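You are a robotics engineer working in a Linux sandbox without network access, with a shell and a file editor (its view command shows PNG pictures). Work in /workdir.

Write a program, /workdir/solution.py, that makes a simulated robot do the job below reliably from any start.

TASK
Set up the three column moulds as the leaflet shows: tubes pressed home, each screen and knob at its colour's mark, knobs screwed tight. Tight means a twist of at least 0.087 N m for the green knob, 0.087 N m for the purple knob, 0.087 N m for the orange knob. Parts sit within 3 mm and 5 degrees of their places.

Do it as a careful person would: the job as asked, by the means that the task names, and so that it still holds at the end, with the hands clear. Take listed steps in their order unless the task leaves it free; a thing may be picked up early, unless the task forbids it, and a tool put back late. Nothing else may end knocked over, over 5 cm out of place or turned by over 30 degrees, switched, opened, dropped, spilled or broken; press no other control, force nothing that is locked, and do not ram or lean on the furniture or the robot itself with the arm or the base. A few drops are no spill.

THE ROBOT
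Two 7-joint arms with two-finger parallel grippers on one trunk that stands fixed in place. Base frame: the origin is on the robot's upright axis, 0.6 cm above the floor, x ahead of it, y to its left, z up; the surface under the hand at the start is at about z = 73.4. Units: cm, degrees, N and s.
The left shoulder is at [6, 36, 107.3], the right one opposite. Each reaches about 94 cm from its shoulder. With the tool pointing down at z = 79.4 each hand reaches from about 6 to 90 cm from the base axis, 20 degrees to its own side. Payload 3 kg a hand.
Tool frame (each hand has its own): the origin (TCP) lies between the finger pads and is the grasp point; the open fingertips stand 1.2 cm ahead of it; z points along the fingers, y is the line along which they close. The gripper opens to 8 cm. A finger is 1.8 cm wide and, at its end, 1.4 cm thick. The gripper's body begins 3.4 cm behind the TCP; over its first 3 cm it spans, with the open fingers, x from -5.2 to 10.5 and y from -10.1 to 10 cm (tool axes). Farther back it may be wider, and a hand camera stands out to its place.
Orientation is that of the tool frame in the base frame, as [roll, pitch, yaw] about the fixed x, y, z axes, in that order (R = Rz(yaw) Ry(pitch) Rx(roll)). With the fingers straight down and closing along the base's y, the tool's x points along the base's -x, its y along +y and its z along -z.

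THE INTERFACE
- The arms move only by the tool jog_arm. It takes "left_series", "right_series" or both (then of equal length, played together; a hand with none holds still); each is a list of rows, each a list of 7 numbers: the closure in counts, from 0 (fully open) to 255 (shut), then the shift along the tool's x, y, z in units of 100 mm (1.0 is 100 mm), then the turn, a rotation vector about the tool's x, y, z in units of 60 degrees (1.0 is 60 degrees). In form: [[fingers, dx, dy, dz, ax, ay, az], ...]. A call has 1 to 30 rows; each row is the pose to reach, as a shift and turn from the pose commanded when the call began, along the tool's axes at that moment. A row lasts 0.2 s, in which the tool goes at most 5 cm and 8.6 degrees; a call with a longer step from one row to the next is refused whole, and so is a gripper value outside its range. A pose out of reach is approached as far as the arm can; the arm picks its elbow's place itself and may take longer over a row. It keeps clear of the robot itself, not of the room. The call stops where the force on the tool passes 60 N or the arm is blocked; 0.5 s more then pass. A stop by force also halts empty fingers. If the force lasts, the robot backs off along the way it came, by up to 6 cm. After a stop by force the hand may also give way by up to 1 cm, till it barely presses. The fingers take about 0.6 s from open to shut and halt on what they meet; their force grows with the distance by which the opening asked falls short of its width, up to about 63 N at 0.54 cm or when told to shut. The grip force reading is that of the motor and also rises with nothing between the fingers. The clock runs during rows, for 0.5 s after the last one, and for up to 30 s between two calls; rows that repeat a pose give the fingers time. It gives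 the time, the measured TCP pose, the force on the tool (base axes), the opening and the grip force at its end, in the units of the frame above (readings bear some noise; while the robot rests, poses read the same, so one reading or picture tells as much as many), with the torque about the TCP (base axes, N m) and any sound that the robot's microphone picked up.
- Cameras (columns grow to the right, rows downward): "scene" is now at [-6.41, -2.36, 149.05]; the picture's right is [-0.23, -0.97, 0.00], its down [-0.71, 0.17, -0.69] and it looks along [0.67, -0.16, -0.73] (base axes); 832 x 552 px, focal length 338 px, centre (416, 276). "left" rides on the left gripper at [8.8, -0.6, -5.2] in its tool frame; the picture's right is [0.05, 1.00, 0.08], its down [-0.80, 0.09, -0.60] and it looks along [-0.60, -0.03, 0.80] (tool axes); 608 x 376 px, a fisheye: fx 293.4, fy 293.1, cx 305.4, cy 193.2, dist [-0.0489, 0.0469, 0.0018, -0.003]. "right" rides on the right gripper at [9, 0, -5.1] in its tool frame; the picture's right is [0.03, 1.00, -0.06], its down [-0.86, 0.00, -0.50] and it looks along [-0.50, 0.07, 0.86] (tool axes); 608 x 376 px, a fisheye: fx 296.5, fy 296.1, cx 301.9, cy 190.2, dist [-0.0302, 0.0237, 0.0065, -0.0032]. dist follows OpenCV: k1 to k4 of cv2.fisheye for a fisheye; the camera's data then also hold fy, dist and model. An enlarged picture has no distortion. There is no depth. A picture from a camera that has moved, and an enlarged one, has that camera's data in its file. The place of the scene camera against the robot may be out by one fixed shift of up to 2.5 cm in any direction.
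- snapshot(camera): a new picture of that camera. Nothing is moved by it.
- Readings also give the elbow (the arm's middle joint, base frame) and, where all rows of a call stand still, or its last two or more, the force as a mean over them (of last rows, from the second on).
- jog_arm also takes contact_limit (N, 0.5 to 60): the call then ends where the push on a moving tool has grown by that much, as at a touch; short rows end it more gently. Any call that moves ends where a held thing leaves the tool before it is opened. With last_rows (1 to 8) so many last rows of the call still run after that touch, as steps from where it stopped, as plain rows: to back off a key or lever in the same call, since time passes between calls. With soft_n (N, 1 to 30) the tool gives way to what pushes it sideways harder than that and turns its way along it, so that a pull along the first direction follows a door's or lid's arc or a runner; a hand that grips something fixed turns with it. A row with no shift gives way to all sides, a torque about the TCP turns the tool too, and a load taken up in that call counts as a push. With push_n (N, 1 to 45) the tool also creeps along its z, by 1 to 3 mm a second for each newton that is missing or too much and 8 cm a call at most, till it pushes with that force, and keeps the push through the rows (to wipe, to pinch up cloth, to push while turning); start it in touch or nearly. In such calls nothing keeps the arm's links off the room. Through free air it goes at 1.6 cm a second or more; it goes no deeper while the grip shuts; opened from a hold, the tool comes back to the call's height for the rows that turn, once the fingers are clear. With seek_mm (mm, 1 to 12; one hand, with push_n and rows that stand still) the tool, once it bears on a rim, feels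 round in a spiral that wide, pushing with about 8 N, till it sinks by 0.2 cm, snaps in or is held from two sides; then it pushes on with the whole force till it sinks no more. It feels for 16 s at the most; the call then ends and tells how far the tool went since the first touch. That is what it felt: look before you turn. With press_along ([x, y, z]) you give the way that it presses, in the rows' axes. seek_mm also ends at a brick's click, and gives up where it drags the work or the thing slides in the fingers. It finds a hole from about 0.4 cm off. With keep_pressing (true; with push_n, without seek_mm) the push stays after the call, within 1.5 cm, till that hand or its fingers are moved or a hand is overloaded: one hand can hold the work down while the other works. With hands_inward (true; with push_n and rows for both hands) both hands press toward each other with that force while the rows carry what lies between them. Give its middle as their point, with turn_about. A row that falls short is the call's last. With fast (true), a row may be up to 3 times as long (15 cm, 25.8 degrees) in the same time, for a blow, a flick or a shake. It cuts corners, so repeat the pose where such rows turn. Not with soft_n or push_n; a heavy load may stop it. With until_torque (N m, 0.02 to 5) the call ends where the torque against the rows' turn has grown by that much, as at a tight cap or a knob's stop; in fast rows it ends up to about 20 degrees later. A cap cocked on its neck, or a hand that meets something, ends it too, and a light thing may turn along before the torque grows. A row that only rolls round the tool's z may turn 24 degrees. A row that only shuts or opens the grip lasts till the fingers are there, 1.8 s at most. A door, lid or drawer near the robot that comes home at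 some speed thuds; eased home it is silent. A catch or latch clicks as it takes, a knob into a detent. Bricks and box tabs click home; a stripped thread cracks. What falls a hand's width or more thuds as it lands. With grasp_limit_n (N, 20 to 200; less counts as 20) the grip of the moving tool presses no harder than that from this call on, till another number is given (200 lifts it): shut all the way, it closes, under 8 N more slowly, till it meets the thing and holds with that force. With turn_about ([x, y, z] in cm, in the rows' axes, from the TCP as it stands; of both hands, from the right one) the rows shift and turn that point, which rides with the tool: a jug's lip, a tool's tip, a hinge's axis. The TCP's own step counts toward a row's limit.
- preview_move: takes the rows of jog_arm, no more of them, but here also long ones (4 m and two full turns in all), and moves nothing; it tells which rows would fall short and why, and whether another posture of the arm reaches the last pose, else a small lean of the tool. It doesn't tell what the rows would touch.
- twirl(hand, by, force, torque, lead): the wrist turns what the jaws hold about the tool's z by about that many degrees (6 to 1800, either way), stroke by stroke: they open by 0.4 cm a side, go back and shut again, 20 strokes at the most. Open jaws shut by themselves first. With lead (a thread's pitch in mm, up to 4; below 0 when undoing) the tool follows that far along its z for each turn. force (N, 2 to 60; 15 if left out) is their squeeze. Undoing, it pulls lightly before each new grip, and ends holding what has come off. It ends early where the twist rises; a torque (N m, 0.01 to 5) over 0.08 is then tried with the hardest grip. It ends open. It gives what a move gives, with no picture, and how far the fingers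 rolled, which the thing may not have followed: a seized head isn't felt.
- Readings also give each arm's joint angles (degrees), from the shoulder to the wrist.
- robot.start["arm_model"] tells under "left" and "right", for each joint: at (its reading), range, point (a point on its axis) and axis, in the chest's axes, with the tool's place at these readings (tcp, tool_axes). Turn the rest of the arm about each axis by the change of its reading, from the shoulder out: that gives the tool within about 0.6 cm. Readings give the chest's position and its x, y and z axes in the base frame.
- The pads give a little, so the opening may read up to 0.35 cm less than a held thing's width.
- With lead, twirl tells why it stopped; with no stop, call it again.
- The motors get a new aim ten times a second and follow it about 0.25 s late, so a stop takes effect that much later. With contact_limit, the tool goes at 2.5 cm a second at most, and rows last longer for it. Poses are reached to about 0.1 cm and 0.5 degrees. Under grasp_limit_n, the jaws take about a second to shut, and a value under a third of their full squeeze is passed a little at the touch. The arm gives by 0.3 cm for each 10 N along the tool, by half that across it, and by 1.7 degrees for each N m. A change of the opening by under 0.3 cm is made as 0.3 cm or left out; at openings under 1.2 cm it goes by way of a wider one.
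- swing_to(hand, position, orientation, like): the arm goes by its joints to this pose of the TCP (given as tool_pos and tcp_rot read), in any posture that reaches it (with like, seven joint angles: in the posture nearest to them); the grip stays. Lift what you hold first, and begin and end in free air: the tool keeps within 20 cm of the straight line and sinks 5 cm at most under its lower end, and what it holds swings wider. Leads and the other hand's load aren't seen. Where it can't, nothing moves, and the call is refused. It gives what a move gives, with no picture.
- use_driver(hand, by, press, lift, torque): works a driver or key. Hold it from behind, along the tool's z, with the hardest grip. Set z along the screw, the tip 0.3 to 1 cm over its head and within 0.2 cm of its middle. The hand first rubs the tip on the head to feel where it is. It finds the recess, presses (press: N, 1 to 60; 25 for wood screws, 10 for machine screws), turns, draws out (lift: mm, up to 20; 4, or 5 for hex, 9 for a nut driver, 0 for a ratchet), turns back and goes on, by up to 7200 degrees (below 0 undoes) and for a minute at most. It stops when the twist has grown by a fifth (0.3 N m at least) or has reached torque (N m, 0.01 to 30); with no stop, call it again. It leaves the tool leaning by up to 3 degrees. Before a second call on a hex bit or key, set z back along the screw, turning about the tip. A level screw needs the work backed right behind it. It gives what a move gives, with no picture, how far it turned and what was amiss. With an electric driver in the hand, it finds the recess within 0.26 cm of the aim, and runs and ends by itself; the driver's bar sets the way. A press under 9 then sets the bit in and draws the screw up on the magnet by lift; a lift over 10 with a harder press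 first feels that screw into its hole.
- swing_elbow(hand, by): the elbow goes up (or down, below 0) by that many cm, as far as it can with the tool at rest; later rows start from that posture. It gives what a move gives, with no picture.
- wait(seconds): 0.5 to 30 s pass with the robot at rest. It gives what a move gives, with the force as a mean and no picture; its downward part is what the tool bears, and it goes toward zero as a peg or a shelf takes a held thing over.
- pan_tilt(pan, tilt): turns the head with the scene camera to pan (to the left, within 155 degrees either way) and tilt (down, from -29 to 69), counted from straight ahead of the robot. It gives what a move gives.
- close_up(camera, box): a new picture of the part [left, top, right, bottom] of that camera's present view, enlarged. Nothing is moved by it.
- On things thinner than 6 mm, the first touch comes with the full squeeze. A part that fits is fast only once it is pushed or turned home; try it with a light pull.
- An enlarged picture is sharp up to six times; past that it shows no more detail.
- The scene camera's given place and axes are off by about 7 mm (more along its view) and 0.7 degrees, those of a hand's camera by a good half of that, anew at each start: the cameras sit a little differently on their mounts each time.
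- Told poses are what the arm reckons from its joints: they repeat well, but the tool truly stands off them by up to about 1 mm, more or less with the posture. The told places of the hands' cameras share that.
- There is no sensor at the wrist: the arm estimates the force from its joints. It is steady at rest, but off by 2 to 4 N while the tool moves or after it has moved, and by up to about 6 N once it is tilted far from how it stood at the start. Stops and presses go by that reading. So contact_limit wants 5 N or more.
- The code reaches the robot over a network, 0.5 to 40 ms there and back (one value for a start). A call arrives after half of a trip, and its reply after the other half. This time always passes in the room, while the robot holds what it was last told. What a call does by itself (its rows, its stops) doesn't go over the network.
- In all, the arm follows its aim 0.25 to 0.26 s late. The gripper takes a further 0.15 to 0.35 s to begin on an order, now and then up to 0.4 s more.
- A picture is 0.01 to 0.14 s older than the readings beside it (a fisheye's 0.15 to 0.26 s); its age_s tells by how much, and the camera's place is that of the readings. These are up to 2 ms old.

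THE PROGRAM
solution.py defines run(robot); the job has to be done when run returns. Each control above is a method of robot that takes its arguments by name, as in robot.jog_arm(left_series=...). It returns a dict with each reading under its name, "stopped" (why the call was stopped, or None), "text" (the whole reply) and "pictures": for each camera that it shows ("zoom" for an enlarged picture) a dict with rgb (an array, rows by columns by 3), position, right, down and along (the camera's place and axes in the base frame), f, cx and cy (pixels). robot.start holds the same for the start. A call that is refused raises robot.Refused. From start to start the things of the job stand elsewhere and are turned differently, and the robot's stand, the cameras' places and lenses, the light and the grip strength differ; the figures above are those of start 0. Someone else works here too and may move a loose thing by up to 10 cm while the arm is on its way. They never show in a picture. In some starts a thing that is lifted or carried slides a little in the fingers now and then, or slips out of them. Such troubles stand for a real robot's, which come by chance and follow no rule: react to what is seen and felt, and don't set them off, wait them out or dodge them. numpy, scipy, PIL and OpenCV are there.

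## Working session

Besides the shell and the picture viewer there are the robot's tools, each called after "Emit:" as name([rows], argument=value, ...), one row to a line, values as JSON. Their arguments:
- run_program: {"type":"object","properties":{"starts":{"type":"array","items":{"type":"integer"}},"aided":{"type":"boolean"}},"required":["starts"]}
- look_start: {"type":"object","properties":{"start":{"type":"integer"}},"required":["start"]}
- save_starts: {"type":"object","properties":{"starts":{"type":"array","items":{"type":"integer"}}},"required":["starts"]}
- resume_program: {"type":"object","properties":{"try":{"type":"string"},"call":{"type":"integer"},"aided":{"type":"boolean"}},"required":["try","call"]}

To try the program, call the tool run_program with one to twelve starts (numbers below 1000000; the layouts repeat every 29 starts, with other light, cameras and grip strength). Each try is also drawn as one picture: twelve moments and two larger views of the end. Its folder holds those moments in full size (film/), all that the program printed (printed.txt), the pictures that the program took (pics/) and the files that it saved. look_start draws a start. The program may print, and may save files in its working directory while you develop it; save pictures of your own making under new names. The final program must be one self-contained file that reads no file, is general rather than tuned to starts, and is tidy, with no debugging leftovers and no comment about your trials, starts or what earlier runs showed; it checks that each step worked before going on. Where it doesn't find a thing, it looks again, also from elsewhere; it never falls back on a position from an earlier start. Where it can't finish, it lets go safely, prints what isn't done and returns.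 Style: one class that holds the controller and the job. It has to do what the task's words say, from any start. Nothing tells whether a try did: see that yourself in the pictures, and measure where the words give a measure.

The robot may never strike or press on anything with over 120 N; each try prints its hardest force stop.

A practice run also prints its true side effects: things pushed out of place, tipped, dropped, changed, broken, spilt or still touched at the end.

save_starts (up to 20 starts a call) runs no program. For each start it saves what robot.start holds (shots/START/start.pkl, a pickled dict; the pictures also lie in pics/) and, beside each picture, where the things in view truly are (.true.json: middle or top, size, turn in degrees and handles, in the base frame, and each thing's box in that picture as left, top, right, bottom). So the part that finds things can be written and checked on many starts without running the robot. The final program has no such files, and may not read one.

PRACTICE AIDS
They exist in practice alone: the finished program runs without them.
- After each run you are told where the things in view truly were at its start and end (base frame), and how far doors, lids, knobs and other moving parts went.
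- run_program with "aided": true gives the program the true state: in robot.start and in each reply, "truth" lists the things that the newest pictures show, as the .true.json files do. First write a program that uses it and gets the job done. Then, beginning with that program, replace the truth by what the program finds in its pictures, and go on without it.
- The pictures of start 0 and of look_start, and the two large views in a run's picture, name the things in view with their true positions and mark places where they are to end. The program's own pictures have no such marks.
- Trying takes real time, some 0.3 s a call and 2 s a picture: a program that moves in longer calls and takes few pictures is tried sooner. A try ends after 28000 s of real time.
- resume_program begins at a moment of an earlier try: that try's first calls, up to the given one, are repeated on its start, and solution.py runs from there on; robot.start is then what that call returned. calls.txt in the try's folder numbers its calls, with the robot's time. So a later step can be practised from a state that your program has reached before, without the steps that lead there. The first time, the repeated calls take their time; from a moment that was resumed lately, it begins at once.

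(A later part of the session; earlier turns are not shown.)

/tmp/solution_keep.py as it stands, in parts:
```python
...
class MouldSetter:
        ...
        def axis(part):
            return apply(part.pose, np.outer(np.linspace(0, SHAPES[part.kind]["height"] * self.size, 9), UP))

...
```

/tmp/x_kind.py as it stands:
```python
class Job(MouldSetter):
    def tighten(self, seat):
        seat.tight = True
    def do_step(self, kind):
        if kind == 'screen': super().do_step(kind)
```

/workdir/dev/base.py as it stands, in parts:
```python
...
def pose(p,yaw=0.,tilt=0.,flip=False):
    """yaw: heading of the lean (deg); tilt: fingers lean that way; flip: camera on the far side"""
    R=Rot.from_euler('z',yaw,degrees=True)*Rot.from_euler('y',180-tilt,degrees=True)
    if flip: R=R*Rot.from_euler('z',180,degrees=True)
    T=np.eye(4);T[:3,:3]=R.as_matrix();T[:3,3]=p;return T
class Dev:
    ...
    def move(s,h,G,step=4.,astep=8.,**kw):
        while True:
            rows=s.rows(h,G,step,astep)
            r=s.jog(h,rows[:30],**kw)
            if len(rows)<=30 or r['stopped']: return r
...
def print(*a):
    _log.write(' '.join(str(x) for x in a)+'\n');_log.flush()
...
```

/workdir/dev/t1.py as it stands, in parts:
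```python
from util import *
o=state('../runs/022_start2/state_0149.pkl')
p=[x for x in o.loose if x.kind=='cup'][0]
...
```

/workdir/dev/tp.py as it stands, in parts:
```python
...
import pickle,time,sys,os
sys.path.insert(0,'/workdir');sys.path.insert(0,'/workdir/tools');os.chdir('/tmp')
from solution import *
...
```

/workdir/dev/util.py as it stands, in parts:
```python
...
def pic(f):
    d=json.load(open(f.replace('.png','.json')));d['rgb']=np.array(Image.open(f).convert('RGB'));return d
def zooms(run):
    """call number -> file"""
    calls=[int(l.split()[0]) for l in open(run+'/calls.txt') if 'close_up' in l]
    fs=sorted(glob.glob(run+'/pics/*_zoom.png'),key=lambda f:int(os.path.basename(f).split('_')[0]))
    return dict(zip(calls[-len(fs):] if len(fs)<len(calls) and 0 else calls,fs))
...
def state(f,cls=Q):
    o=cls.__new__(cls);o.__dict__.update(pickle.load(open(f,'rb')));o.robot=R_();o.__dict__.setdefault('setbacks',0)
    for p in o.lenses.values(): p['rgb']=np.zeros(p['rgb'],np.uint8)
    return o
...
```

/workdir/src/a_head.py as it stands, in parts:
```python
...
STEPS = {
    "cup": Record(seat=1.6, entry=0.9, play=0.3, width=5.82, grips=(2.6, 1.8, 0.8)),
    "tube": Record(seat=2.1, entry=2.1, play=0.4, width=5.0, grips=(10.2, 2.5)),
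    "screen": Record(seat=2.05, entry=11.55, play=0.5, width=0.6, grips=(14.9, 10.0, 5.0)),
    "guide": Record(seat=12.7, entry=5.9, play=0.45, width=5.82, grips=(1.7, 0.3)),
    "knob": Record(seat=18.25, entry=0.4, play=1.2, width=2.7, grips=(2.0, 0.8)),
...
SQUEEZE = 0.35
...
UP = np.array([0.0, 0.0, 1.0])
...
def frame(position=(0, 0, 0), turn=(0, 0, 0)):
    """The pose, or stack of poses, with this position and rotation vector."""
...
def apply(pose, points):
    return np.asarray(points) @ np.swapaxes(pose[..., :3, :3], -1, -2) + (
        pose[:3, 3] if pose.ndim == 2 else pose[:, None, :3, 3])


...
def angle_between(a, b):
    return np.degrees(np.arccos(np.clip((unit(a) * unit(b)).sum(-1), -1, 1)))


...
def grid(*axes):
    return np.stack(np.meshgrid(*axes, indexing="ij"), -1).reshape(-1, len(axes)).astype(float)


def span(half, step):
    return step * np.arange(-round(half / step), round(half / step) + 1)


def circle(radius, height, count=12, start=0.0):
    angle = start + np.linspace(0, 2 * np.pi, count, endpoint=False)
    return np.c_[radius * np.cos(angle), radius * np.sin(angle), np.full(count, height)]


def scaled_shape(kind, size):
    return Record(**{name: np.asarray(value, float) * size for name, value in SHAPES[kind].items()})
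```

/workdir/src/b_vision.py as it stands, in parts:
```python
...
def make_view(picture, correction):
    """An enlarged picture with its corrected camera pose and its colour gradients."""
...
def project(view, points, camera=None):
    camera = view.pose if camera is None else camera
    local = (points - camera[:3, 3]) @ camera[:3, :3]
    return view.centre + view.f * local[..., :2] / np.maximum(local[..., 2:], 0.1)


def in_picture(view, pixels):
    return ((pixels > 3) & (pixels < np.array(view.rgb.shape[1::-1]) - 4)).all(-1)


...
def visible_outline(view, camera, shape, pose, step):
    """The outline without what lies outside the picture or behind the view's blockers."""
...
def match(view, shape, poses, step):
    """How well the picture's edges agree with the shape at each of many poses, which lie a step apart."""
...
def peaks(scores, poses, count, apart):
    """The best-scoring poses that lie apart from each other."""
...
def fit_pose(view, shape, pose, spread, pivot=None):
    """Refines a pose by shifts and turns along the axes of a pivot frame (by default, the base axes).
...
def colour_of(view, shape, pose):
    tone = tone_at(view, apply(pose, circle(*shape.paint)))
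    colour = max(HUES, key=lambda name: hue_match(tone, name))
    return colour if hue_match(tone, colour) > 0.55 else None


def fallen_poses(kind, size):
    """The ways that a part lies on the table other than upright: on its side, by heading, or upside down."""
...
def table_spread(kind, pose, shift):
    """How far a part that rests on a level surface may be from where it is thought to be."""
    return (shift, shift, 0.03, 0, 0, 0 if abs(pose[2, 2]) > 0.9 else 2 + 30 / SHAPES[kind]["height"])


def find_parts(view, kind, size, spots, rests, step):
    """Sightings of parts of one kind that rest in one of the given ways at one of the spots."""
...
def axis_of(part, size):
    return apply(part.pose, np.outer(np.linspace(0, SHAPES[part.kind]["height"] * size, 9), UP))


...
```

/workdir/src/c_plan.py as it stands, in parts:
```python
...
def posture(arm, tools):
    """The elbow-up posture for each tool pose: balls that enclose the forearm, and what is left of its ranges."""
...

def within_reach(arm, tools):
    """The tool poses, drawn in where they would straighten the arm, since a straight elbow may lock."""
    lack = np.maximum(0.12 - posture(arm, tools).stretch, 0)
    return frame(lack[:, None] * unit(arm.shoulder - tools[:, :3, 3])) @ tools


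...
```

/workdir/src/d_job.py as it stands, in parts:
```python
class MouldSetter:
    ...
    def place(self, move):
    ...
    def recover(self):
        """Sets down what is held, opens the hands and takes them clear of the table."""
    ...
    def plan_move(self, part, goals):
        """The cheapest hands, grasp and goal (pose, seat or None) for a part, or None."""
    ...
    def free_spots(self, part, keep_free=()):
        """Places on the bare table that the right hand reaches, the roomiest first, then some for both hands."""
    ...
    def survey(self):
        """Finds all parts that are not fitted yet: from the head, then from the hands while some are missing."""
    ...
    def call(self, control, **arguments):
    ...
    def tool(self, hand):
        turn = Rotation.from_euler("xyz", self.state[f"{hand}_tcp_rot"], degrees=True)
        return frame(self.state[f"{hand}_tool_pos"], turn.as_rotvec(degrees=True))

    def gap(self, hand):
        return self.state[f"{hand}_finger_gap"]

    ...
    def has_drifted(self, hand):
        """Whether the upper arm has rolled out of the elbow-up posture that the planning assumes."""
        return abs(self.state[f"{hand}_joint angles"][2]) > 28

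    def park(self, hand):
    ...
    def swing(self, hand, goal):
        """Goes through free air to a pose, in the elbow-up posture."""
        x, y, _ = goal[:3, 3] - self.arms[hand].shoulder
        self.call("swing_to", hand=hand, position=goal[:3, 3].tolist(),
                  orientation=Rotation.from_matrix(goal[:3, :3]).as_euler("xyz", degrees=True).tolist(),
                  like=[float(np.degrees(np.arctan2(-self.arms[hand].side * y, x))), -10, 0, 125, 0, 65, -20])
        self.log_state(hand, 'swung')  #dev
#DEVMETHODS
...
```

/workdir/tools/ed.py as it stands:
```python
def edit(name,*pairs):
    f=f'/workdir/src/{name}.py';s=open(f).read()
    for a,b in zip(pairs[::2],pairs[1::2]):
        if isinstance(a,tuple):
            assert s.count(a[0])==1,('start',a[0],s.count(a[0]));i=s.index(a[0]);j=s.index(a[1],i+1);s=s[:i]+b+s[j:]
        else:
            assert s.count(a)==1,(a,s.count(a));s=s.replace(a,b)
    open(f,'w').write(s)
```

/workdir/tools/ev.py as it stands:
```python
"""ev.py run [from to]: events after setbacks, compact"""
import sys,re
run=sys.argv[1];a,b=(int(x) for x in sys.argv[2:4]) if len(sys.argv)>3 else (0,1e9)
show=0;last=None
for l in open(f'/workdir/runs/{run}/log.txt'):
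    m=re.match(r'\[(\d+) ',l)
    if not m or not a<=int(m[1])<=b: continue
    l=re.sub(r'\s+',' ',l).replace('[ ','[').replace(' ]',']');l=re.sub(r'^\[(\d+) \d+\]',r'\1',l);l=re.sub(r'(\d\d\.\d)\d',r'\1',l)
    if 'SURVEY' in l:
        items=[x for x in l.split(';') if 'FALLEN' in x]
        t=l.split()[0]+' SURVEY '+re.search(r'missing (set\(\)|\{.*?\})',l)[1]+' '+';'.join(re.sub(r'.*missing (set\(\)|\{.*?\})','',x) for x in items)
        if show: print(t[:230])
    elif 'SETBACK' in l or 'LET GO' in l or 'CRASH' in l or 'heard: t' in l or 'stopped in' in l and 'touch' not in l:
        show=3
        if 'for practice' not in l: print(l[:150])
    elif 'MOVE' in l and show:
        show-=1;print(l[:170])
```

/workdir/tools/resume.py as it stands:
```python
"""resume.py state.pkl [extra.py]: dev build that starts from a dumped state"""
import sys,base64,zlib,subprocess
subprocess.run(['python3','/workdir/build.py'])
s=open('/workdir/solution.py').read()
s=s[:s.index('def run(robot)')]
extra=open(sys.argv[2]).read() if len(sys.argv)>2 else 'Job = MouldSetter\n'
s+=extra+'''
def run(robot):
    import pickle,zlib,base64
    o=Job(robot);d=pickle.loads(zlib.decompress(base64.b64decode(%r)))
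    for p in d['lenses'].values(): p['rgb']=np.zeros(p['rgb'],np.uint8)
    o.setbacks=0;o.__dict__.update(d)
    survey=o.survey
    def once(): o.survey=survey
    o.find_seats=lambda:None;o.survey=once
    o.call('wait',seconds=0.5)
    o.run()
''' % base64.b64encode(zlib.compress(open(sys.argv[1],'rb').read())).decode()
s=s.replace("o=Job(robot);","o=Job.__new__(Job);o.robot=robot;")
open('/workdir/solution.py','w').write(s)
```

Emit:
resume_program(try="022_start8", call=315)

```text
start 8: the program ran to its end; ended at 593 s after 67 calls; force stops 0; side effects: none; picture: runs/023_start8/film.png
truly, at the start (base frame, cm): end cup middle [59.8, -29.2, 75.9], turned -72.0 degrees; green screen middle [80.2, -47.5, 82.9], turned -56.0 degrees; centring guide middle [63.0, 4.6, 75.6], turned -76.0 degrees; end cup middle [70.7, 14.5, 75.9], turned -118.0 degrees; purple screen middle [62.1, -44.7, 82.9], turned -72.0 degrees; centring guide middle [73.3, -33.7, 75.6], turned -117.0 degrees; end cup middle [91.0, -28.7, 75.9], turned -43.0 degrees; orange screen middle [96.8, -35.4, 82.9], turned -118.0 degrees; centring guide middle [79.3, 13.5, 75.6], turned -102.0 degrees; clear tube middle [57.6, 19.4, 80.4], turned -99.0 degrees; green knob middle [67.8, -16.3, 75.8], turned -82.0 degrees; clear tube middle [65.0, 25.1, 80.4], turned -96.0 degrees; purple knob middle [68.9, -5.9, 75.8], turned -97.0 degrees; clear tube middle [83.0, 23.8, 80.4], turned -120.0 degrees; orange knob middle [65.1, -8.8, 75.8], turned -66.0 degrees
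truly, at the end (base frame, cm): end cup middle [82.0, -22.2, 77.5], turned -68.0 degrees; green screen middle [80.9, -2.1, 85.0], turned -15.0 degrees; centring guide middle [63.0, 4.6, 75.6], turned -76.0 degrees; end cup middle [81.0, -2.1, 77.5], turned -146.0 degrees; purple screen middle [81.4, -12.2, 85.0], turned -45.0 degrees; centring guide middle [73.3, -33.7, 75.6], turned -117.0 degrees; end cup middle [81.5, -12.2, 77.5], turned -156.0 degrees; orange screen middle [81.9, -22.2, 85.0], turned 73.0 degrees; centring guide middle [79.3, 13.5, 75.6], turned -102.0 degrees; clear tube middle [82.0, -22.2, 82.5], turned -135.0 degrees; green knob middle [67.8, -16.3, 75.8], turned -82.0 degrees; clear tube middle [81.0, -2.1, 82.5], turned -109.0 degrees; purple knob middle [68.9, -5.9, 75.8], turned -97.0 degrees; clear tube middle [81.5, -12.2, 82.5], turned -126.0 degrees; orange knob middle [65.1, -8.8, 75.8], turned -66.0 degrees; cross divider middle [64.4, 63.1, 77.1], turned -87.0 degrees
Not done: the green mould lacks its guide, knob.
Not done: the purple mould lacks its guide, knob.
Not done: the orange mould lacks its guide, knob.
```

```bash
cd /workdir && cut -c1-230 runs/023_start8/log.txt | head -40; ls runs/023_start8/pics | tail -22 | grep png | tr '\n' ' '; python3 - <<'E'
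import glob,numpy as np
from PIL import Image
fs=sorted(glob.glob('/workdir/runs/023_start8/pics/*_scene.png'))[-2:];gs=sorted(glob.glob('/workdir/runs/023_start8/pics/*_left.png'))[-2:]
a=[np.array(Image.open(f).convert('RGB').crop((100,0,500,247)).resize((608,376))) for f in fs];b=[np.array(Image.open(f).convert('RGB')) for f in gs]
Image.fromarray(np.vstack([np.hstack(a),np.hstack(b)])).save('/tmp/m.png')
E
```

```text
[316 479] MOVE screen orange right PASS -100 -> table cost 12.0 room 1.77 [ 82.39235467 -42.3969794   76.16729117] tilt 4 roll -34 => [59.7346631  15.72131804 89.61887987] tilt 0 roll 15
[317 482]    swung [37.98, 62.0, 111.97] F [0.7, -0.1, 1.7] M [0.05, -0.01, 0.11] gap 1.31 q [-42, -26, 2, 138, 1, 68, -5]
[321 490]    examine screen sup 0.82 vis 0.82 d [ 0.16  0.13 -0.01] turn [-0.03 -0.02  0.3 ]
[326 498]    gripped 0.61 [82.56, -42.28, 76.18] F [-0.2, -0.6, 0.2] M [0.02, -0.03, 0.19] gap 0.48 q [-6, 68, 4, 55, -7, 60, -32]
[329 505]    swung [57.03, -3.97, 111.97] F [-0.5, -1.1, -1.3] M [0.03, 0.02, 0.14] gap 0.48 q [23, 0, -1, 120, 60, 55, 78]
[331 506]    in hand sup 0.94 vis 0.29 d [-0.01 -0.01 -0.03] turn [-0.04  0.2   0.22]
[333 511]    swung [57.06, 12.72, 126.34] F [-1.5, 2.3, 1.5] M [0.12, -0.08, 0.1] gap 2.82 q [57, -12, -42, 111, 43, 69, 2]
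[335 514]    giver [57.01, -3.98, 112.02] F [-0.2, 0.0, -1.6] M [-0.05, 0.08, 0.24] gap 0.48 q [23, 0, -1, 120, 60, 55, 78]
[335 514]    taker [57.02, 6.66, 121.16] F [0.5, 1.4, 0.9] M [0.09, 0.04, 0.06] gap 2.82 q [59, -7, -39, 114, 50, 62, -2]
[341 518]    gripped 0.61 [57.04, 3.63, 118.53] F [0.5, 1.2, 1.1] M [0.21, 0.03, 0.05] gap 0.54 q [60, -3, -37, 115, 53, 58, -3]
[344 526]    swung [27.96, -72.0, 111.97] F [-1.0, -1.0, 0.5] M [-0.04, -0.18, 0.16] gap 2.78 q [-67, -24, 8, 136, 3, 68, -7]
[345 527]    swung [57.04, 4.02, 112.02] F [2.0, 0.3, 1.5] M [0.07, -0.02, 0.15] gap 0.54 q [62, 9, -32, 101, 5, 71, 29]
[348 530]    in hand sup 0.87 vis 0.81 d [-0.06 -0.01  0.02] turn [ 0.07  0.25 -0.  ]
[351 535]    lowered -0.08 [59.74, 15.71, 89.58] F [1.0, 0.2, 2.0] M [0.17, 0.11, 0.14] gap 0.54 q [47, 20, -27, 122, 14, 40, -25]
[355 538]    examine screen sup 0.70 vis 1.00 d [-0.18  0.07  0.  ] turn [-0.  0. -0.]
[355 538] MOVE screen orange right -> orange cost 1.4 room 3.33 [59.64 15.72 89.54] tilt 6 roll -16 => [ 82.06 -22.15  91.69] tilt 6 roll -24
[357 546]    swung [38.02, 62.0, 111.98] F [0.9, -0.2, 1.6] M [0.06, 0.0, 0.21] gap 1.95 q [-42, -26, 2, 138, 1, 68, -5]
[361 554]    examine screen sup 0.82 vis 1.00 d [ 0.    0.07 -0.  ] turn [0. 0. 0.]
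[365 561]    gripped 0.61 [59.68, 15.81, 89.53] F [-0.8, -0.5, 0.5] M [0.0, 0.04, 0.12] gap 0.58 q [12, 53, 44, 80, -40, 56, 4]
[369 568]    in hand sup 0.82 vis 0.82 d [-0.07 -0.    0.1 ] turn [-0.   -0.04  0.  ]
[369 568]    mouth tube sup 0.71 vis 0.74 d [ 0. -0.  0.] turn [0. 0. 0.] seat [-0.04 -0.    2.1 ]
[374 581]    lowered -0.10 [82.03, -22.17, 91.67] F [-0.6, -1.3, 0.5] M [-0.11, 0.01, 0.1] gap 0.54 q [-15, 55, 38, 70, -32, 61, -9]
[378 585]    examine screen sup 0.88 vis 0.36 d [-0.1   0.02 -0.  ] turn [0. 0. 0.] seat [-0.1   0.02  2.05]
362_zoom.png 373_zoom.png 378_scene.png 379_left.png 381_scene.png 382_left.png 390_zoom.png 397_zoom.png 404_zoom.png 412_zoom.png 422_zoom.png 
```

View /tmp/m.png

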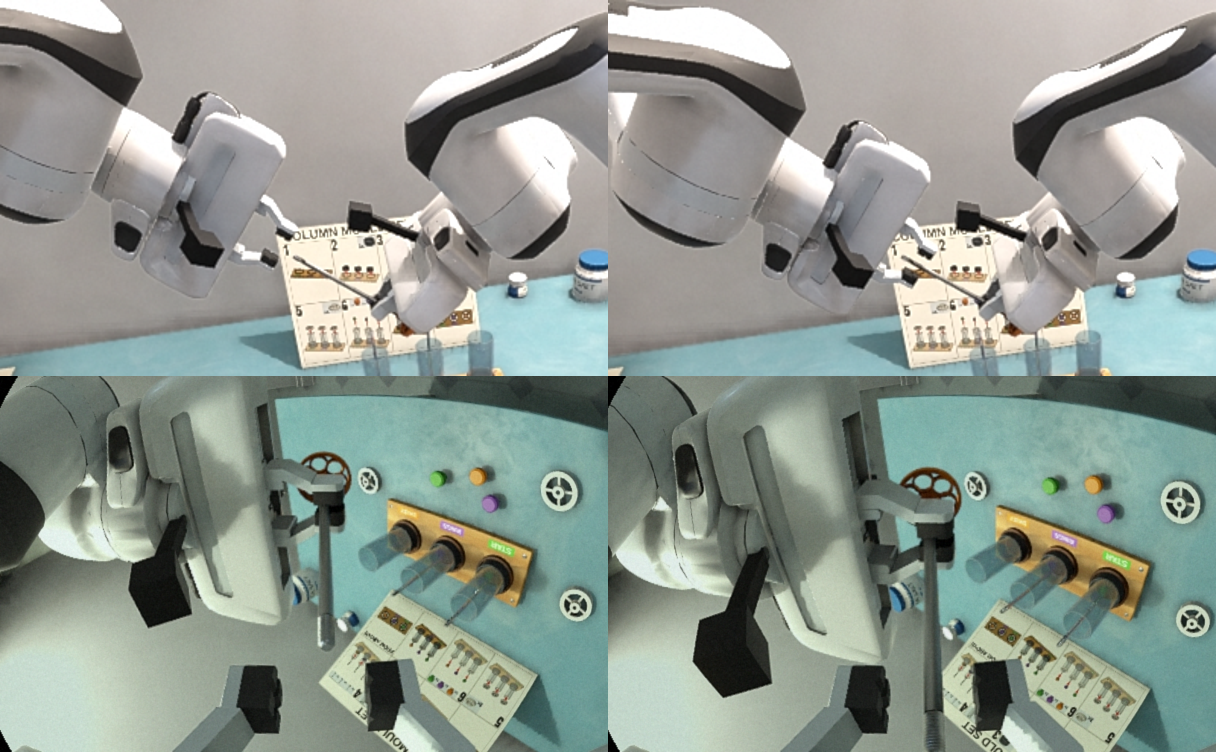

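```bash
cd /workdir && python3 - <<'E'
import sys;sys.path.insert(0,'/workdir/tools')
from ed import edit
edit('d_job','''        return abs(self.state[f"{hand}_joint angles"][2]) > 28
''','''        return abs(self.state[f"{hand}_joint angles"][2] - easy_angles(self.arms[hand], self.tool(hand))[2]) > 32
''','''        x, y, _ = goal[:3, 3] - self.arms[hand].shoulder
        self.call("swing_to", hand=hand, position=goal[:3, 3].tolist(),
                  orientation=Rotation.from_matrix(goal[:3, :3]).as_euler("xyz", degrees=True).tolist(),
                  like=[float(np.degrees(np.arctan2(-self.arms[hand].side * y, x))), -10, 0, 125, 0, 65, -20])
''','''        self.call("swing_to", hand=hand, position=goal[:3, 3].tolist(), like=easy_angles(self.arms[hand], goal),
                  orientation=Rotation.from_matrix(goal[:3, :3]).as_euler("xyz", degrees=True).tolist())
''')
edit('c_plan','def within_reach','''def easy_angles(arm, tool):
    """Joint angles of a relaxed elbow-up posture that faces the tool's place."""
    x, y, _ = tool[:3, 3] - arm.shoulder
    bearing = float(np.degrees(np.arctan2(-arm.side * y, x)))
    return [0.6 * bearing, -10, 0.4 * bearing, 125, 0, 65, -20]


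def within_reach''')
E
python3 tools/ev.py 022_start7 380 600; sed -i "s/kind == 'screen'/kind == 'guide'/" /tmp/x_kind.py; python3 tools/resume.py runs/022_start7/state_0408.pkl /tmp/x_kind.py
```

```text
428 SETBACK there is no clear way to take a guide 
442 SURVEY set()  guide [69.8 -48.5] 0.83 FALLEN [0. -0. -1.]
442 SETBACK there is no clear way to take a guide 
452 SURVEY set()  guide [69.8 -48.5] 0.83 FALLEN [0. -0. -1.]
452 SETBACK there is no clear way to take a guide 
462 SURVEY set()  guide [69.8 -48.5] 0.83 FALLEN [0. -0. -1.]
462 MOVE knob green right -> green cost 0.0 room 1.86 [56.2 -33.6 76.2] tilt 0 roll -15 => [77.1 -16.2 94.3] tilt 0 roll -15 
480 MOVE knob purple right -> purple cost 0.0 room 1.74 [63.1 -7.64 76.2] tilt 0 roll -15 => [76.0 -26.1 94.3] tilt 0 roll -15 
489 LET GO knob 0 18 [63.1 -7.66 79.8] 
508 SURVEY set()  purple knob [67. -5.5] 0.74 FALLEN [0. -0. -1.]; guide [69.8 -48.5] 0.82 FALLEN [0. -0. -1.]
508 SETBACK there is no clear way to take a knob 
520 SURVEY set()  purple knob [67. -5.5] 0.75 FALLEN [0. -0. -1.]; guide [69.8 -48.5] 0.83 FALLEN [0. -0. -1.]
520 SETBACK there is no clear way to take a knob 
532 SURVEY set()  purple knob [67. -5.5] 0.71 FALLEN [0. 0. -1.]; guide [69.8 -48.5] 0.83 FALLEN [0. -0. -1.]
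532 SETBACK there is no clear way to take a knob 
544 SURVEY set()  purple knob [67. -5.5] 0.77 FALLEN [-0. -0. -1.]; guide [69.8 -48.5] 0.83 FALLEN [0. -0. -1.]
1584 lines
```

Emit:
resume_program(try="022_start7", call=408)

```text
start 7: the program ran to its end; ended at 764 s after 87 calls; force stops 1, the hardest at 66 N; side effects: none; picture: runs/024_start7/film.png
truly, at the start (base frame, cm): end cup middle [59.1, -6.7, 75.6], turned -139.0 degrees; green screen middle [76.7, 6.9, 82.4], turned -108.0 degrees; centring guide middle [55.4, -42.7, 75.3], turned -109.0 degrees; end cup middle [71.0, -7.2, 75.6], turned -86.0 degrees; purple screen middle [61.1, 12.1, 82.4], turned -98.0 degrees; centring guide middle [86.0, -39.3, 75.3], turned -94.0 degrees; end cup middle [64.4, -47.8, 75.6], turned -63.0 degrees; orange screen middle [86.8, -48.4, 82.4], turned -67.0 degrees; centring guide middle [58.2, -17.7, 75.3], turned -98.0 degrees; clear tube middle [50.4, -57.8, 80.0], turned -82.0 degrees; green knob middle [56.1, -33.5, 75.5], turned -87.0 degrees; clear tube middle [68.2, -58.7, 80.0], turned -90.0 degrees; purple knob middle [82.8, -5.8, 75.5], turned -125.0 degrees; clear tube middle [86.0, 2.9, 80.0], turned -108.0 degrees; orange knob middle [62.0, -31.7, 75.5], turned -49.0 degrees; cross divider middle [71.8, 50.9, 76.8], turned -97.0 degrees
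truly, at the end (base frame, cm): end cup middle [76.0, -26.2, 77.1], turned -161.0 degrees; green screen middle [77.1, -16.5, 84.5], turned -109.0 degrees; centring guide middle [76.0, -26.2, 87.8], turned -86.0 degrees; end cup middle [74.6, -36.0, 77.1], turned -142.0 degrees; purple screen middle [75.9, -26.2, 84.5], turned -131.0 degrees; centring guide middle [74.6, -36.1, 87.8], turned -146.0 degrees; end cup middle [77.1, -16.4, 77.1], turned -7.0 degrees; orange screen middle [74.6, -36.1, 84.5], turned -60.0 degrees; centring guide middle [77.0, -16.5, 87.8], turned -103.0 degrees; clear tube middle [76.0, -26.2, 82.1], turned -49.0 degrees; green knob middle [56.1, -33.5, 75.5], turned -87.0 degrees; clear tube middle [74.6, -36.0, 82.1], turned 79.0 degrees; purple knob middle [63.1, -7.7, 75.5], turned -128.0 degrees; clear tube middle [77.1, -16.4, 82.1], turned -78.0 degrees; orange knob middle [62.0, -31.7, 75.5], turned -49.0 degrees
solution.py:802: UserWarning: Gimbal lock detected. Setting third angle to zero since it is not possible to uniquely determine all angles.
  self.pass_over(move)
Not done: the green mould lacks its knob.
Not done: the purple mould lacks its knob.
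Not done: the orange mould lacks its knob.
```

```bash
cd /workdir && grep -A16 PASS runs/024_start7/log.txt | cut -c1-200; ls runs/022_start0/state_* runs/022_start5/state_* runs/022_start3/state_*| sed 's/.*start//' | tr '\n' ' '; python3 tools/ev.py 022_start0 520 700 | head -12;  python3 tools/ev.py 022_start2 300 700 | head -5
```

```text
[429 652] MOVE guide None right PASS -180 -> table cost 11.6 room 1.74 [ 69.82 -48.52  75.97] tilt 0 roll -30 => [ 58.79 -16.55  75.97] tilt 0 roll 15
[432 659]    examine guide sup 0.94 vis 1.00 d [ 0.01  0.07 -0.  ] turn [-0.  0. -0.]
[438 668]    gripped 5.78 [69.86, -48.4, 76.01] F [0.2, -2.0, -2.0] M [0.26, 0.01, 0.04] gap 5.62 q [-30, 47, 20, 101, -26, 37, -14]
[441 677]    swung [57.02, -3.98, 112.06] F [-3.5, 0.7, -2.8] M [0.75, -0.16, -0.58] gap 5.62 q [-61, 44, 88, 126, 71, 42, 50]
[443 678]    in hand sup 0.94 vis 0.89 d [ 0.03 -0.   -0.12] turn [-0.12  0.07 -0.  ]
[445 683]    swung [56.93, 9.34, 112.13] F [0.6, -3.0, 0.2] M [-0.05, 0.33, -0.22] gap 7.96 q [-63, 18, 76, 128, 85, 70, -43]
[447 686]    giver [57.03, -3.96, 112.04] F [-1.4, 0.0, -1.8] M [0.66, 0.03, -0.32] gap 5.62 q [-60, 44, 88, 126, 71, 43, 50]
[447 686]    taker [57.03, 1.35, 112.14] F [0.1, -2.6, 0.3] M [0.02, 0.48, -0.04] gap 7.96 q [-49, 23, 73, 123, 89, 59, -45]
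[453 690]    gripped 5.78 [56.98, -2.63, 112.08] F [1.2, -3.0, 1.8] M [-0.02, 0.55, -0.12] gap 5.62 q [-42, 26, 72, 120, 91, 53, -46]
[456 698]    swung [28.01, -72.0, 112.05] F [-0.1, 0.5, -0.2] M [0.0, 0.03, 0.05] gap 7.92 q [-54, -24, -4, 136, -2, 68, -2]
[457 702]    swung [57.01, 3.99, 111.98] F [0.7, -1.0, -0.1] M [0.04, -0.14, -0.23] gap 5.62 q [47, 8, -16, 101, 2, 71, 30]
[460 706]    in hand sup 0.95 vis 0.91 d [-0.06 -0.05 -0.15] turn [0.08 0.4  0.  ]
[463 710]    lowered 0.08 [58.86, -16.53, 75.92] F [-0.3, 0.7, 0.1] M [-0.11, -0.02, -0.07] gap 5.58 q [46, 60, -1, 72, 2, 48, -16]
[467 713]    examine guide sup 0.97 vis 1.00 d [-0.12  0.07 -0.01] turn [0. 0. 0.]
[467 713] MOVE guide None right -> orange cost 0.2 room 1.97 [ 58.75 -16.57  76.03] tilt 0 roll -15 => [ 74.89 -35.97  88.57] tilt 0 roll -30
[473 730]    examine guide sup 0.98 vis 1.00 d [-0.    0.05 -0.01] turn [ 0.  0. -0.]
[479 738]    gripped 5.78 [58.72, -16.5, 76.01] F [-1.2, -2.9, -1.2] M [0.34, -0.02, 0.07] gap 5.66 q [-2, 37, 20, 121, -27, 26, 4]
0/state_0052.pkl 0/state_0071.pkl 0/state_0090.pkl 0/state_0113.pkl 0/state_0139.pkl 0/state_0161.pkl 0/state_0181.pkl 0/state_0192.pkl 0/state_0204.pkl 0/state_0216.pkl 0/state_0229.pkl 0/state_0250.pkl 0/state_0278.pkl 0/state_0309.pkl 0/state_0336.pkl 0/state_0355.pkl 0/state_0384.pkl 0/state_0403.pkl 0/state_0424.pkl 0/state_0445.pkl 0/state_0466.pkl 0/state_0488.pkl 0/state_0509.pkl 0/state_0529.pkl 0/state_0549.pkl 0/state_0559.pkl 3/state_0052.pkl 3/state_0064.pkl 3/state_0083.pkl 3/state_0104.pkl 3/state_0124.pkl 3/state_0145.pkl 3/state_0166.pkl 3/state_0178.pkl 3/state_0197.pkl 3/state_0227.pkl 3/state_0248.pkl 3/state_0279.pkl 3/state_0299.pkl 3/state_0327.pkl 3/state_0340.pkl 3/state_0358.pkl 3/state_0381.pkl 3/state_0404.pkl 3/state_0427.pkl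 3/state_0448.pkl 3/state_0468.pkl 3/state_0522.pkl 3/state_0541.pkl 3/state_0559.pkl 5/state_0052.pkl 5/state_0071.pkl 5/state_0087.pkl 5/state_0108.pkl 5/state_0124.pkl 5/state_0138.pkl 5/state_0158.pkl 5/state_0178.pkl 5/state_0204.pkl 5/state_0231.pkl 5/state_0258.pkl 5/state_0287.pkl 5/state_0310.pkl 5/state_0330.pkl 5/state_0343.pkl 5/state_0357.pkl 5/state_0378.pkl 5/state_0398.pkl 5/state_0416.pkl 5/state_0436.pkl 5/state_0455.pkl 5/state_0473.pkl 5/state_0492.pkl 5/state_0512.pkl 5/state_0531.pkl 5/state_0549.pkl 5/state_0569.pkl 5/state_0588.pkl 5/state_0608.pkl 5/state_0628.pkl 5/state_0648.pkl 5/state_0667.pkl 5/state_0715.pkl 5/state_0737.pkl 5/state_0758.pkl 5/state_0775.pkl 557 LET GO knob 8 14 [69.1 -11.0 95.3] 
558 > heard: thud, thud 
600 SURVEY {'knob'} 
600 SETBACK a knob is missing 
641 SURVEY {'knob'} 
641 SETBACK a knob is missing 
682 SURVEY {'knob'} 
682 SETBACK a knob is missing 
310 LET GO knob 2 14 [56.7 -27.5 81.9] 
311 > heard: thud 
350 SURVEY set()  purple screen [85.2 -39.3] 0.64 FALLEN [0.7 -0.71 -0.11]
350 SETBACK there is no clear way to take a knob 
388 SURVEY set()  purple screen [85.2 -39.3] 0.65 FALLEN [0.7 -0.71 -0.11]
```

```bash
cd /workdir && python3 - <<'E'
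import sys;sys.path.insert(0,'/workdir/tools')
from ed import edit
edit('c_plan','125, 0, 65, -20]','125, float(angle_between(tool[:3, 2], -UP)), 65, -20]',
'''        tools[:, :3, 3] += inward * (np.clip(1.3 - posture(arm, tools).stretch, 0, 0.65) * (abs(lean) > 25))[:, None]
''','''        lack = np.clip(1.3 - posture(arm, tools).stretch, 0, np.interp(tilt, (25, 30, 45), (0, 0.65, 0.85)))
        tools[:, :3, 3] += lack[:, None] * inward
''',
'''    # Near the end of the arm's reach''','''    tilt, least = angle_between(tools[:, :3, 2], -UP), -SQUEEZE if picking else 0
    # Near the end of the arm's reach''',
'''    tilt, least = angle_between(tools[:, :3, 2], -UP), -SQUEEZE if picking else 0
    left = np.where''','''    left = np.where''')
edit('d_job','move.lean / 2))','np.clip(move.lean / 2, -85, 85)))',
'''            return sighting.support - 0.1 * sum(abs(axis_of(part, self.size) - axis).max() < 1
                                                for part in self.doubted if part.kind == sighting.kind)
''','''            doubts = sum(abs(axis_of(part, self.size) - axis).max() < 1
                         for part in self.doubted if part.kind == sighting.kind)
            off_table = self.bare is not None and cKDTree(self.bare[:, :2]).query(axis[0, :2])[0] > 7
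            return sighting.support - 0.1 * doubts - 0.2 * off_table
''')
E
cat > /tmp/x_kind.py <<'E'
class Job(MouldSetter):
    def tighten(self, seat):
        seat.tight = True
    def do_step(self, kind):
        if kind == 'cup': self.recover(); self.survey()
        super().do_step(kind)
E
python3 tools/resume.py runs/022_start0/state_0559.pkl /tmp/x_kind.py
```

```text
1587 lines
```

Emit:
resume_program(try="022_start0", call=559)

```text
start 0: the program ran to its end; ended at 1308 s after 185 calls; force stops 0; side effects: cm knob0 was dropped, not set down; picture: runs/025_start0/film.png
truly, at the start (base frame, cm): end cup middle [60.7, 7.4, 74.7], turned -93.0 degrees; green screen middle [82.6, -47.1, 81.7], turned -81.0 degrees; centring guide middle [55.0, -34.5, 74.4], turned -122.0 degrees; end cup middle [69.0, 7.1, 74.7], turned -121.0 degrees; purple screen middle [57.8, -50.9, 81.7], turned -63.0 degrees; centring guide middle [74.8, -43.3, 74.4], turned -104.0 degrees; end cup middle [83.1, 4.2, 74.7], turned -95.0 degrees; orange screen middle [71.9, -55.9, 81.7], turned -124.0 degrees; centring guide middle [93.2, -41.0, 74.4], turned -120.0 degrees; clear tube middle [56.0, 17.3, 79.2], turned -91.0 degrees; green knob middle [62.0, -19.5, 74.7], turned -64.0 degrees; clear tube middle [64.1, 16.5, 79.2], turned -109.0 degrees; purple knob middle [65.8, -15.6, 74.7], turned -111.0 degrees; clear tube middle [80.0, 12.9, 79.2], turned -91.0 degrees; orange knob middle [66.7, -31.7, 74.7], turned -75.0 degrees; cross divider middle [66.9, 58.9, 75.9], turned -91.0 degrees
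truly, at the end (base frame, cm): end cup middle [78.2, -17.4, 76.3], turned -140.0 degrees; green screen middle [78.3, -7.3, 83.8], turned -38.0 degrees; centring guide middle [78.3, -17.3, 87.2], turned -102.0 degrees; end cup middle [78.4, -7.4, 76.3], turned -69.0 degrees; purple screen middle [78.3, -17.3, 83.8], turned -33.0 degrees; centring guide middle [78.4, -7.4, 87.2], turned -83.0 degrees; end cup middle [78.0, -27.4, 76.3], turned -37.0 degrees; orange screen middle [78.1, -27.5, 83.8], turned -78.0 degrees; centring guide middle [78.0, -27.4, 87.2], turned 85.0 degrees; clear tube middle [78.0, -27.4, 81.3], turned -124.0 degrees; green knob middle [68.2, -6.8, 74.7], turned 12.0 degrees; clear tube middle [78.4, -7.4, 81.3], turned -118.0 degrees; purple knob middle [78.3, -17.3, 92.9], turned -107.0 degrees; clear tube middle [78.2, -17.4, 81.3], turned -115.0 degrees; orange knob middle [78.1, -27.5, 92.9], turned -80.0 degrees
Looking again: a knob is missing.
Looking again: a knob is missing.
Looking again: a knob is missing.
Not done: the green mould lacks its knob.
```

```bash
cd /workdir/dev && python3 ../build.py && cat > t5.py <<'E'
from util import *
S_=[]
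for run,p,lo,hi in (('022_start0',(68.2,-6.8,74.7),559,600),('022_start2',(56.6,-27.0,74.3),312,350)):
  run='../runs/'+run;o=state(sorted(glob.glob(run+'/state_*'))[-1]);p=np.array(p)
  for c,f in zooms(run).items():
    if not lo<=c<=hi: continue
    P=pic(f);cam='scene' if P['position'][0]<10 else 'right';v=make_view(P,o.corrections[cam]);u=project(v,np.array([p]))[0]
    if not in_picture(v,u): continue
    sh=scaled_shape('knob',o.size);rests=fallen_poses('knob',o.size)
    spots=np.r_[p[:2],o.table]+grid(span(12,.45),span(12,.45),[0])
    sc=np.array([match(v,sh,frame(spots)@r,0.45) for r in rests]);near=np.linalg.norm(spots[:,:2]-p[:2],axis=1)<.7
    pk=peaks(sc.max(0),frame(spots),30,1.5);rank=[k for k,q in enumerate(pk) if np.hypot(*(q[:2,3]-p[:2]))<1]
    pl=frame(np.r_[p[:2],o.table]+grid(span(.6,.15),span(.6,.15),[0]))
    s2=np.array([match(v,sh,pl@r,0.15) for r in rests])
    fs=[fit_pose(v,sh,pl[s2[i].argmax()]@r,(.3,.3,.03,0,0,8)) for i,r in enumerate(rests)]
    f=max(fs,key=lambda f:f.support)
    print(c,cam,'coarse %.2f rank'%sc[:,near].max(),rank,'sup',np.int32([100*f.support for f in fs]),'fine best',s2.max(1).argmax(),'coarse best',sc[:,near].max(1).argmax(),colour_of(v,sh,f.pose),[round(x.support,2) for x in find_parts(v,'knob',o.size,spots,rests,.45) if np.hypot(*(x.pose[:2,3]-p[:2]))<3])
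    r=int(2.6*v.f/np.linalg.norm(v.pose[:3,3]-p));k=260/(2*r)
    im=cv2.resize(cv2.getRectSubPix(np.uint8(v.rgb),(2*r,2*r),tuple(u)),(260,260),interpolation=cv2.INTER_CUBIC);im0=im.copy()
    for q in project(v,apply(f.pose,visible_outline(v,v.pose,sh,f.pose,.15)[0])): cv2.circle(im,tuple(np.int32((q-u)*k+130).tolist()),1,(255,0,0),-1)
    S_.append(np.vstack([im0,im]))
Image.fromarray(np.hstack(S_)).save('/tmp/m.png')
E
python3 t5.py
```

```text
1587 lines
567 scene coarse 0.44 rank [0] sup [20 25 22 30 32 27 21 29 31 40 35 27 45 43 24 26 24 29 21 61 61 28 28 27 34] fine best 12 coarse best 13 green []
568 scene coarse 0.42 rank [1] sup [21 28 28 21 26 30 19 26 27 39 37 30 40 43 28 28 29 20 24 62 62 34 29 24 30] fine best 20 coarse best 13 green []
572 scene coarse 0.38 rank [1] sup [17 26 28 24 32 24 20 31 23 25 36 27 36 25 28 25 30 37 20 60 58 39 26 20 29] fine best 20 coarse best 20 green [np.float64(0.59)]
579 right coarse 0.56 rank [0] sup [30 26 22 21 27 28 28 26 18 28 46 44 44 43 45 35 46 47 41 57 57 38 29 23 39] fine best 14 coarse best 14 green []
582 right coarse 0.52 rank [0] sup [14 24 27 28 26 32 22 23 28 40 38 37 45 48 37 40 42 41 30 50 50 16 29 14 42] fine best 24 coarse best 24 green [np.float64(0.49)]
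586 right coarse 0.35 rank [] sup [18  9 13 33 35 36 42 47 43 44 46 43 15 12 11 19 15 19 58 60 29 28 22 19 29] fine best 8 coarse best 7 green [np.float64(0.6)]
593 right coarse 0.61 rank [0] sup [27 27 25 28 28 24 35 28 14 23 17 22 27 40 39 52 49 35 44 71 70 48 37 40 38] fine best 20 coarse best 20 green []
596 right coarse 0.70 rank [0] sup [21 21 29 29 26 27 22 31 47 48 36 37 32 26 37 37 33 37 40 81 82 82 34 29 41] fine best 19 coarse best 24 green [np.float64(0.83)]
324 scene coarse 0.47 rank [2] sup [20 23 24 25 29 28 20 29 25 25 33 37 36 32 34 30 23 25 43 70 70 51 19 25 27] fine best 20 coarse best 19 green [np.float64(0.7)]
325 scene coarse 0.46 rank [2] sup [19 21 28 24 31 23 28 23 30 26 35 31 32 37 34 25 14 24 34 72 72 71 22 17 26] fine best 20 coarse best 19 green [np.float64(0.73)]
336 right coarse 0.58 rank [2] sup [21 16 16 24 27 18 20 29 35 33 31 31 32 26 27 31 25 21 27 58 59 30 20 21 40] fine best 24 coarse best 24 green []
339 right coarse 0.53 rank [] sup [10 17 24 29 29 22 33 31 31 39 28 33 33 32 21 24 13 12 14 64 65 22 19 10 32] fine best 9 coarse best 9 green []
```

View /tmp/m.png

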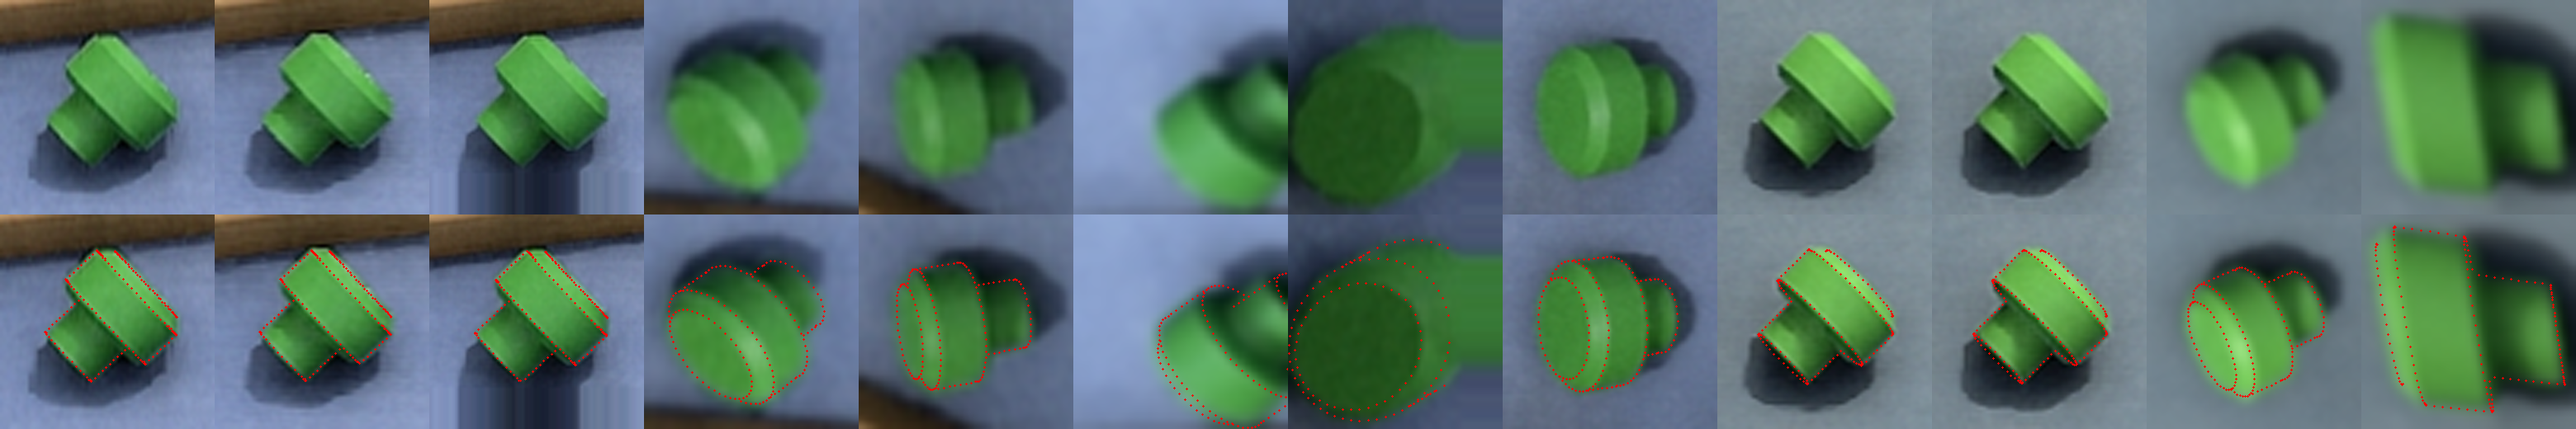

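```bash
cd /workdir && python3 - <<'E'
import sys;sys.path.insert(0,'/workdir/tools')
from ed import edit
edit('b_vision',('''        near = np.linalg.norm(spots - place''','''        found.kind, found.colour = kind, colour_of'''),
'''        near = np.linalg.norm(spots - place[:3, 3], axis=1) < 1
        starts = (places[near][scores[:, near].argmax(1)] @ rests)[np.argsort(-scores[:, near].max(1))]
        # A knob's outline is much alike at all headings, so each of them is tried where its colour shows.
        starts = [pose for pose in starts if colour_of(view, shape, pose)] if kind == "knob" else list(starts[:2])
        if not starts:
            continue
        found = max((fit_pose(view, shape, pose, table_spread(kind, pose, 0.4)) for pose in starts),
                    key=lambda sighting: sighting.support)
''')
E
python3 build.py; cd dev; python3 t5.py | sed 's/sup.*coarse best//'; cd ..; python3 tools/resume.py runs/022_start0/state_0559.pkl /tmp/x_kind.py
```

```text
1591 lines
567 scene coarse 0.44 rank [0]  13 green [np.float64(0.62)]
568 scene coarse 0.42 rank [1]  13 green [np.float64(0.62)]
572 scene coarse 0.38 rank [1]  20 green [np.float64(0.61)]
579 right coarse 0.56 rank [0]  14 green [np.float64(0.57)]
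582 right coarse 0.52 rank [0]  24 green [np.float64(0.51)]
586 right coarse 0.35 rank []  7 green [np.float64(0.63)]
593 right coarse 0.61 rank [0]  20 green [np.float64(0.7)]
596 right coarse 0.70 rank [0]  24 green [np.float64(0.83)]
324 scene coarse 0.47 rank [2]  19 green [np.float64(0.7)]
325 scene coarse 0.46 rank [2]  19 green [np.float64(0.73)]
336 right coarse 0.58 rank [2]  24 green [np.float64(0.61)]
339 right coarse 0.53 rank []  9 green []
1591 lines
```

Emit:
resume_program(try="022_start0", call=559)

```text
start 0: the program ran to its end; ended at 1003 s after 46 calls; force stops 0; side effects: cm knob0 was dropped, not set down; picture: runs/026_start0/film.png
truly, at the start (base frame, cm): end cup middle [60.7, 7.4, 74.7], turned -93.0 degrees; green screen middle [82.6, -47.1, 81.7], turned -81.0 degrees; centring guide middle [55.0, -34.5, 74.4], turned -122.0 degrees; end cup middle [69.0, 7.1, 74.7], turned -121.0 degrees; purple screen middle [57.8, -50.9, 81.7], turned -63.0 degrees; centring guide middle [74.8, -43.3, 74.4], turned -104.0 degrees; end cup middle [83.1, 4.2, 74.7], turned -95.0 degrees; orange screen middle [71.9, -55.9, 81.7], turned -124.0 degrees; centring guide middle [93.2, -41.0, 74.4], turned -120.0 degrees; clear tube middle [56.0, 17.3, 79.2], turned -91.0 degrees; green knob middle [62.0, -19.5, 74.7], turned -64.0 degrees; clear tube middle [64.1, 16.5, 79.2], turned -109.0 degrees; purple knob middle [65.8, -15.6, 74.7], turned -111.0 degrees; clear tube middle [80.0, 12.9, 79.2], turned -91.0 degrees; orange knob middle [66.7, -31.7, 74.7], turned -75.0 degrees; cross divider middle [66.9, 58.9, 75.9], turned -91.0 degrees
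truly, at the end (base frame, cm): end cup middle [78.2, -17.4, 76.3], turned -140.0 degrees; green screen middle [78.3, -7.3, 83.8], turned -38.0 degrees; centring guide middle [78.3, -17.3, 87.2], turned -102.0 degrees; end cup middle [78.4, -7.4, 76.3], turned -69.0 degrees; purple screen middle [78.3, -17.3, 83.8], turned -33.0 degrees; centring guide middle [78.4, -7.4, 87.2], turned -83.0 degrees; end cup middle [78.0, -27.4, 76.3], turned -37.0 degrees; orange screen middle [78.1, -27.5, 83.8], turned -78.0 degrees; centring guide middle [78.0, -27.4, 87.2], turned 85.0 degrees; clear tube middle [78.0, -27.4, 81.3], turned -124.0 degrees; green knob middle [68.2, -6.8, 74.7], turned 12.0 degrees; clear tube middle [78.4, -7.4, 81.3], turned -118.0 degrees; purple knob middle [78.3, -17.3, 92.9], turned -107.0 degrees; clear tube middle [78.2, -17.4, 81.3], turned -115.0 degrees; orange knob middle [78.1, -27.5, 92.9], turned -80.0 degrees
Looking again: there is no clear way to take a knob.
Looking again: there is no clear way to take a knob.
Looking again: there is no clear way to take a knob.
Not done: the green mould lacks its knob.
```

```bash
cd /workdir && python3 - <<'E'
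import sys;sys.path.insert(0,'/workdir/tools')
from ed import edit
edit('d_job',('''            spots = self.free_spots(part, keep_free)
''','''    def hindrances'''),'''            spots = self.free_spots(part, keep_free)
            move = self.plan_move(part, [(frame(spot), None) for spot in spots]) or self.plan_shift(part, spots)
            if move:
                yield move

    def plan_shift(self, part, spots):
        """A move that lays a fallen part down elsewhere, turned at random, for a better grasp there; or None."""
        rests = [rest for rest in fallen_poses(part.kind, self.size) if abs(rest[2, 2] - part.pose[2, 2]) < 0.3]
        if not rests:
            return None
        move = self.plan_move(part, [(frame(spot) @ self.chance.choice(rests), None) for spot in spots])
        if not move and part.kind == "knob":
            # A knob is about as long as it is wide, so the fingers can take it from any side.
            middle = axis_of(part, self.size).mean(0)
            move = self.plan_move(part, [(frame(spot - 0.5 * UP), None) for spot in spots], frame(middle - 1.7 * UP))
        return move

''','''    def plan_move(self, part, goals):
        """The cheapest hands, grasp and goal (pose, seat or None) for a part, or None."""''','''    def plan_move(self, part, goals, taken_as=None):
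        """The cheapest hands, grasp and goal (pose, seat or None) for a part, or None."""''',
'''origins, fallen = [part.pose], part.pose[2, 2] < 0.9''','''origins, fallen = [part.pose if taken_as is None else taken_as], part.pose[2, 2] < 0.9''',
'''        if abs(self.gap(hand) - STEPS[part.kind].width * self.size) > 0.35:
''','''        if not -0.42 < self.gap(hand) - STEPS[part.kind].width * self.size < 0.35:
''')
E
python3 tools/resume.py runs/022_start0/state_0559.pkl /tmp/x_kind.py
```

```text
1600 lines
```

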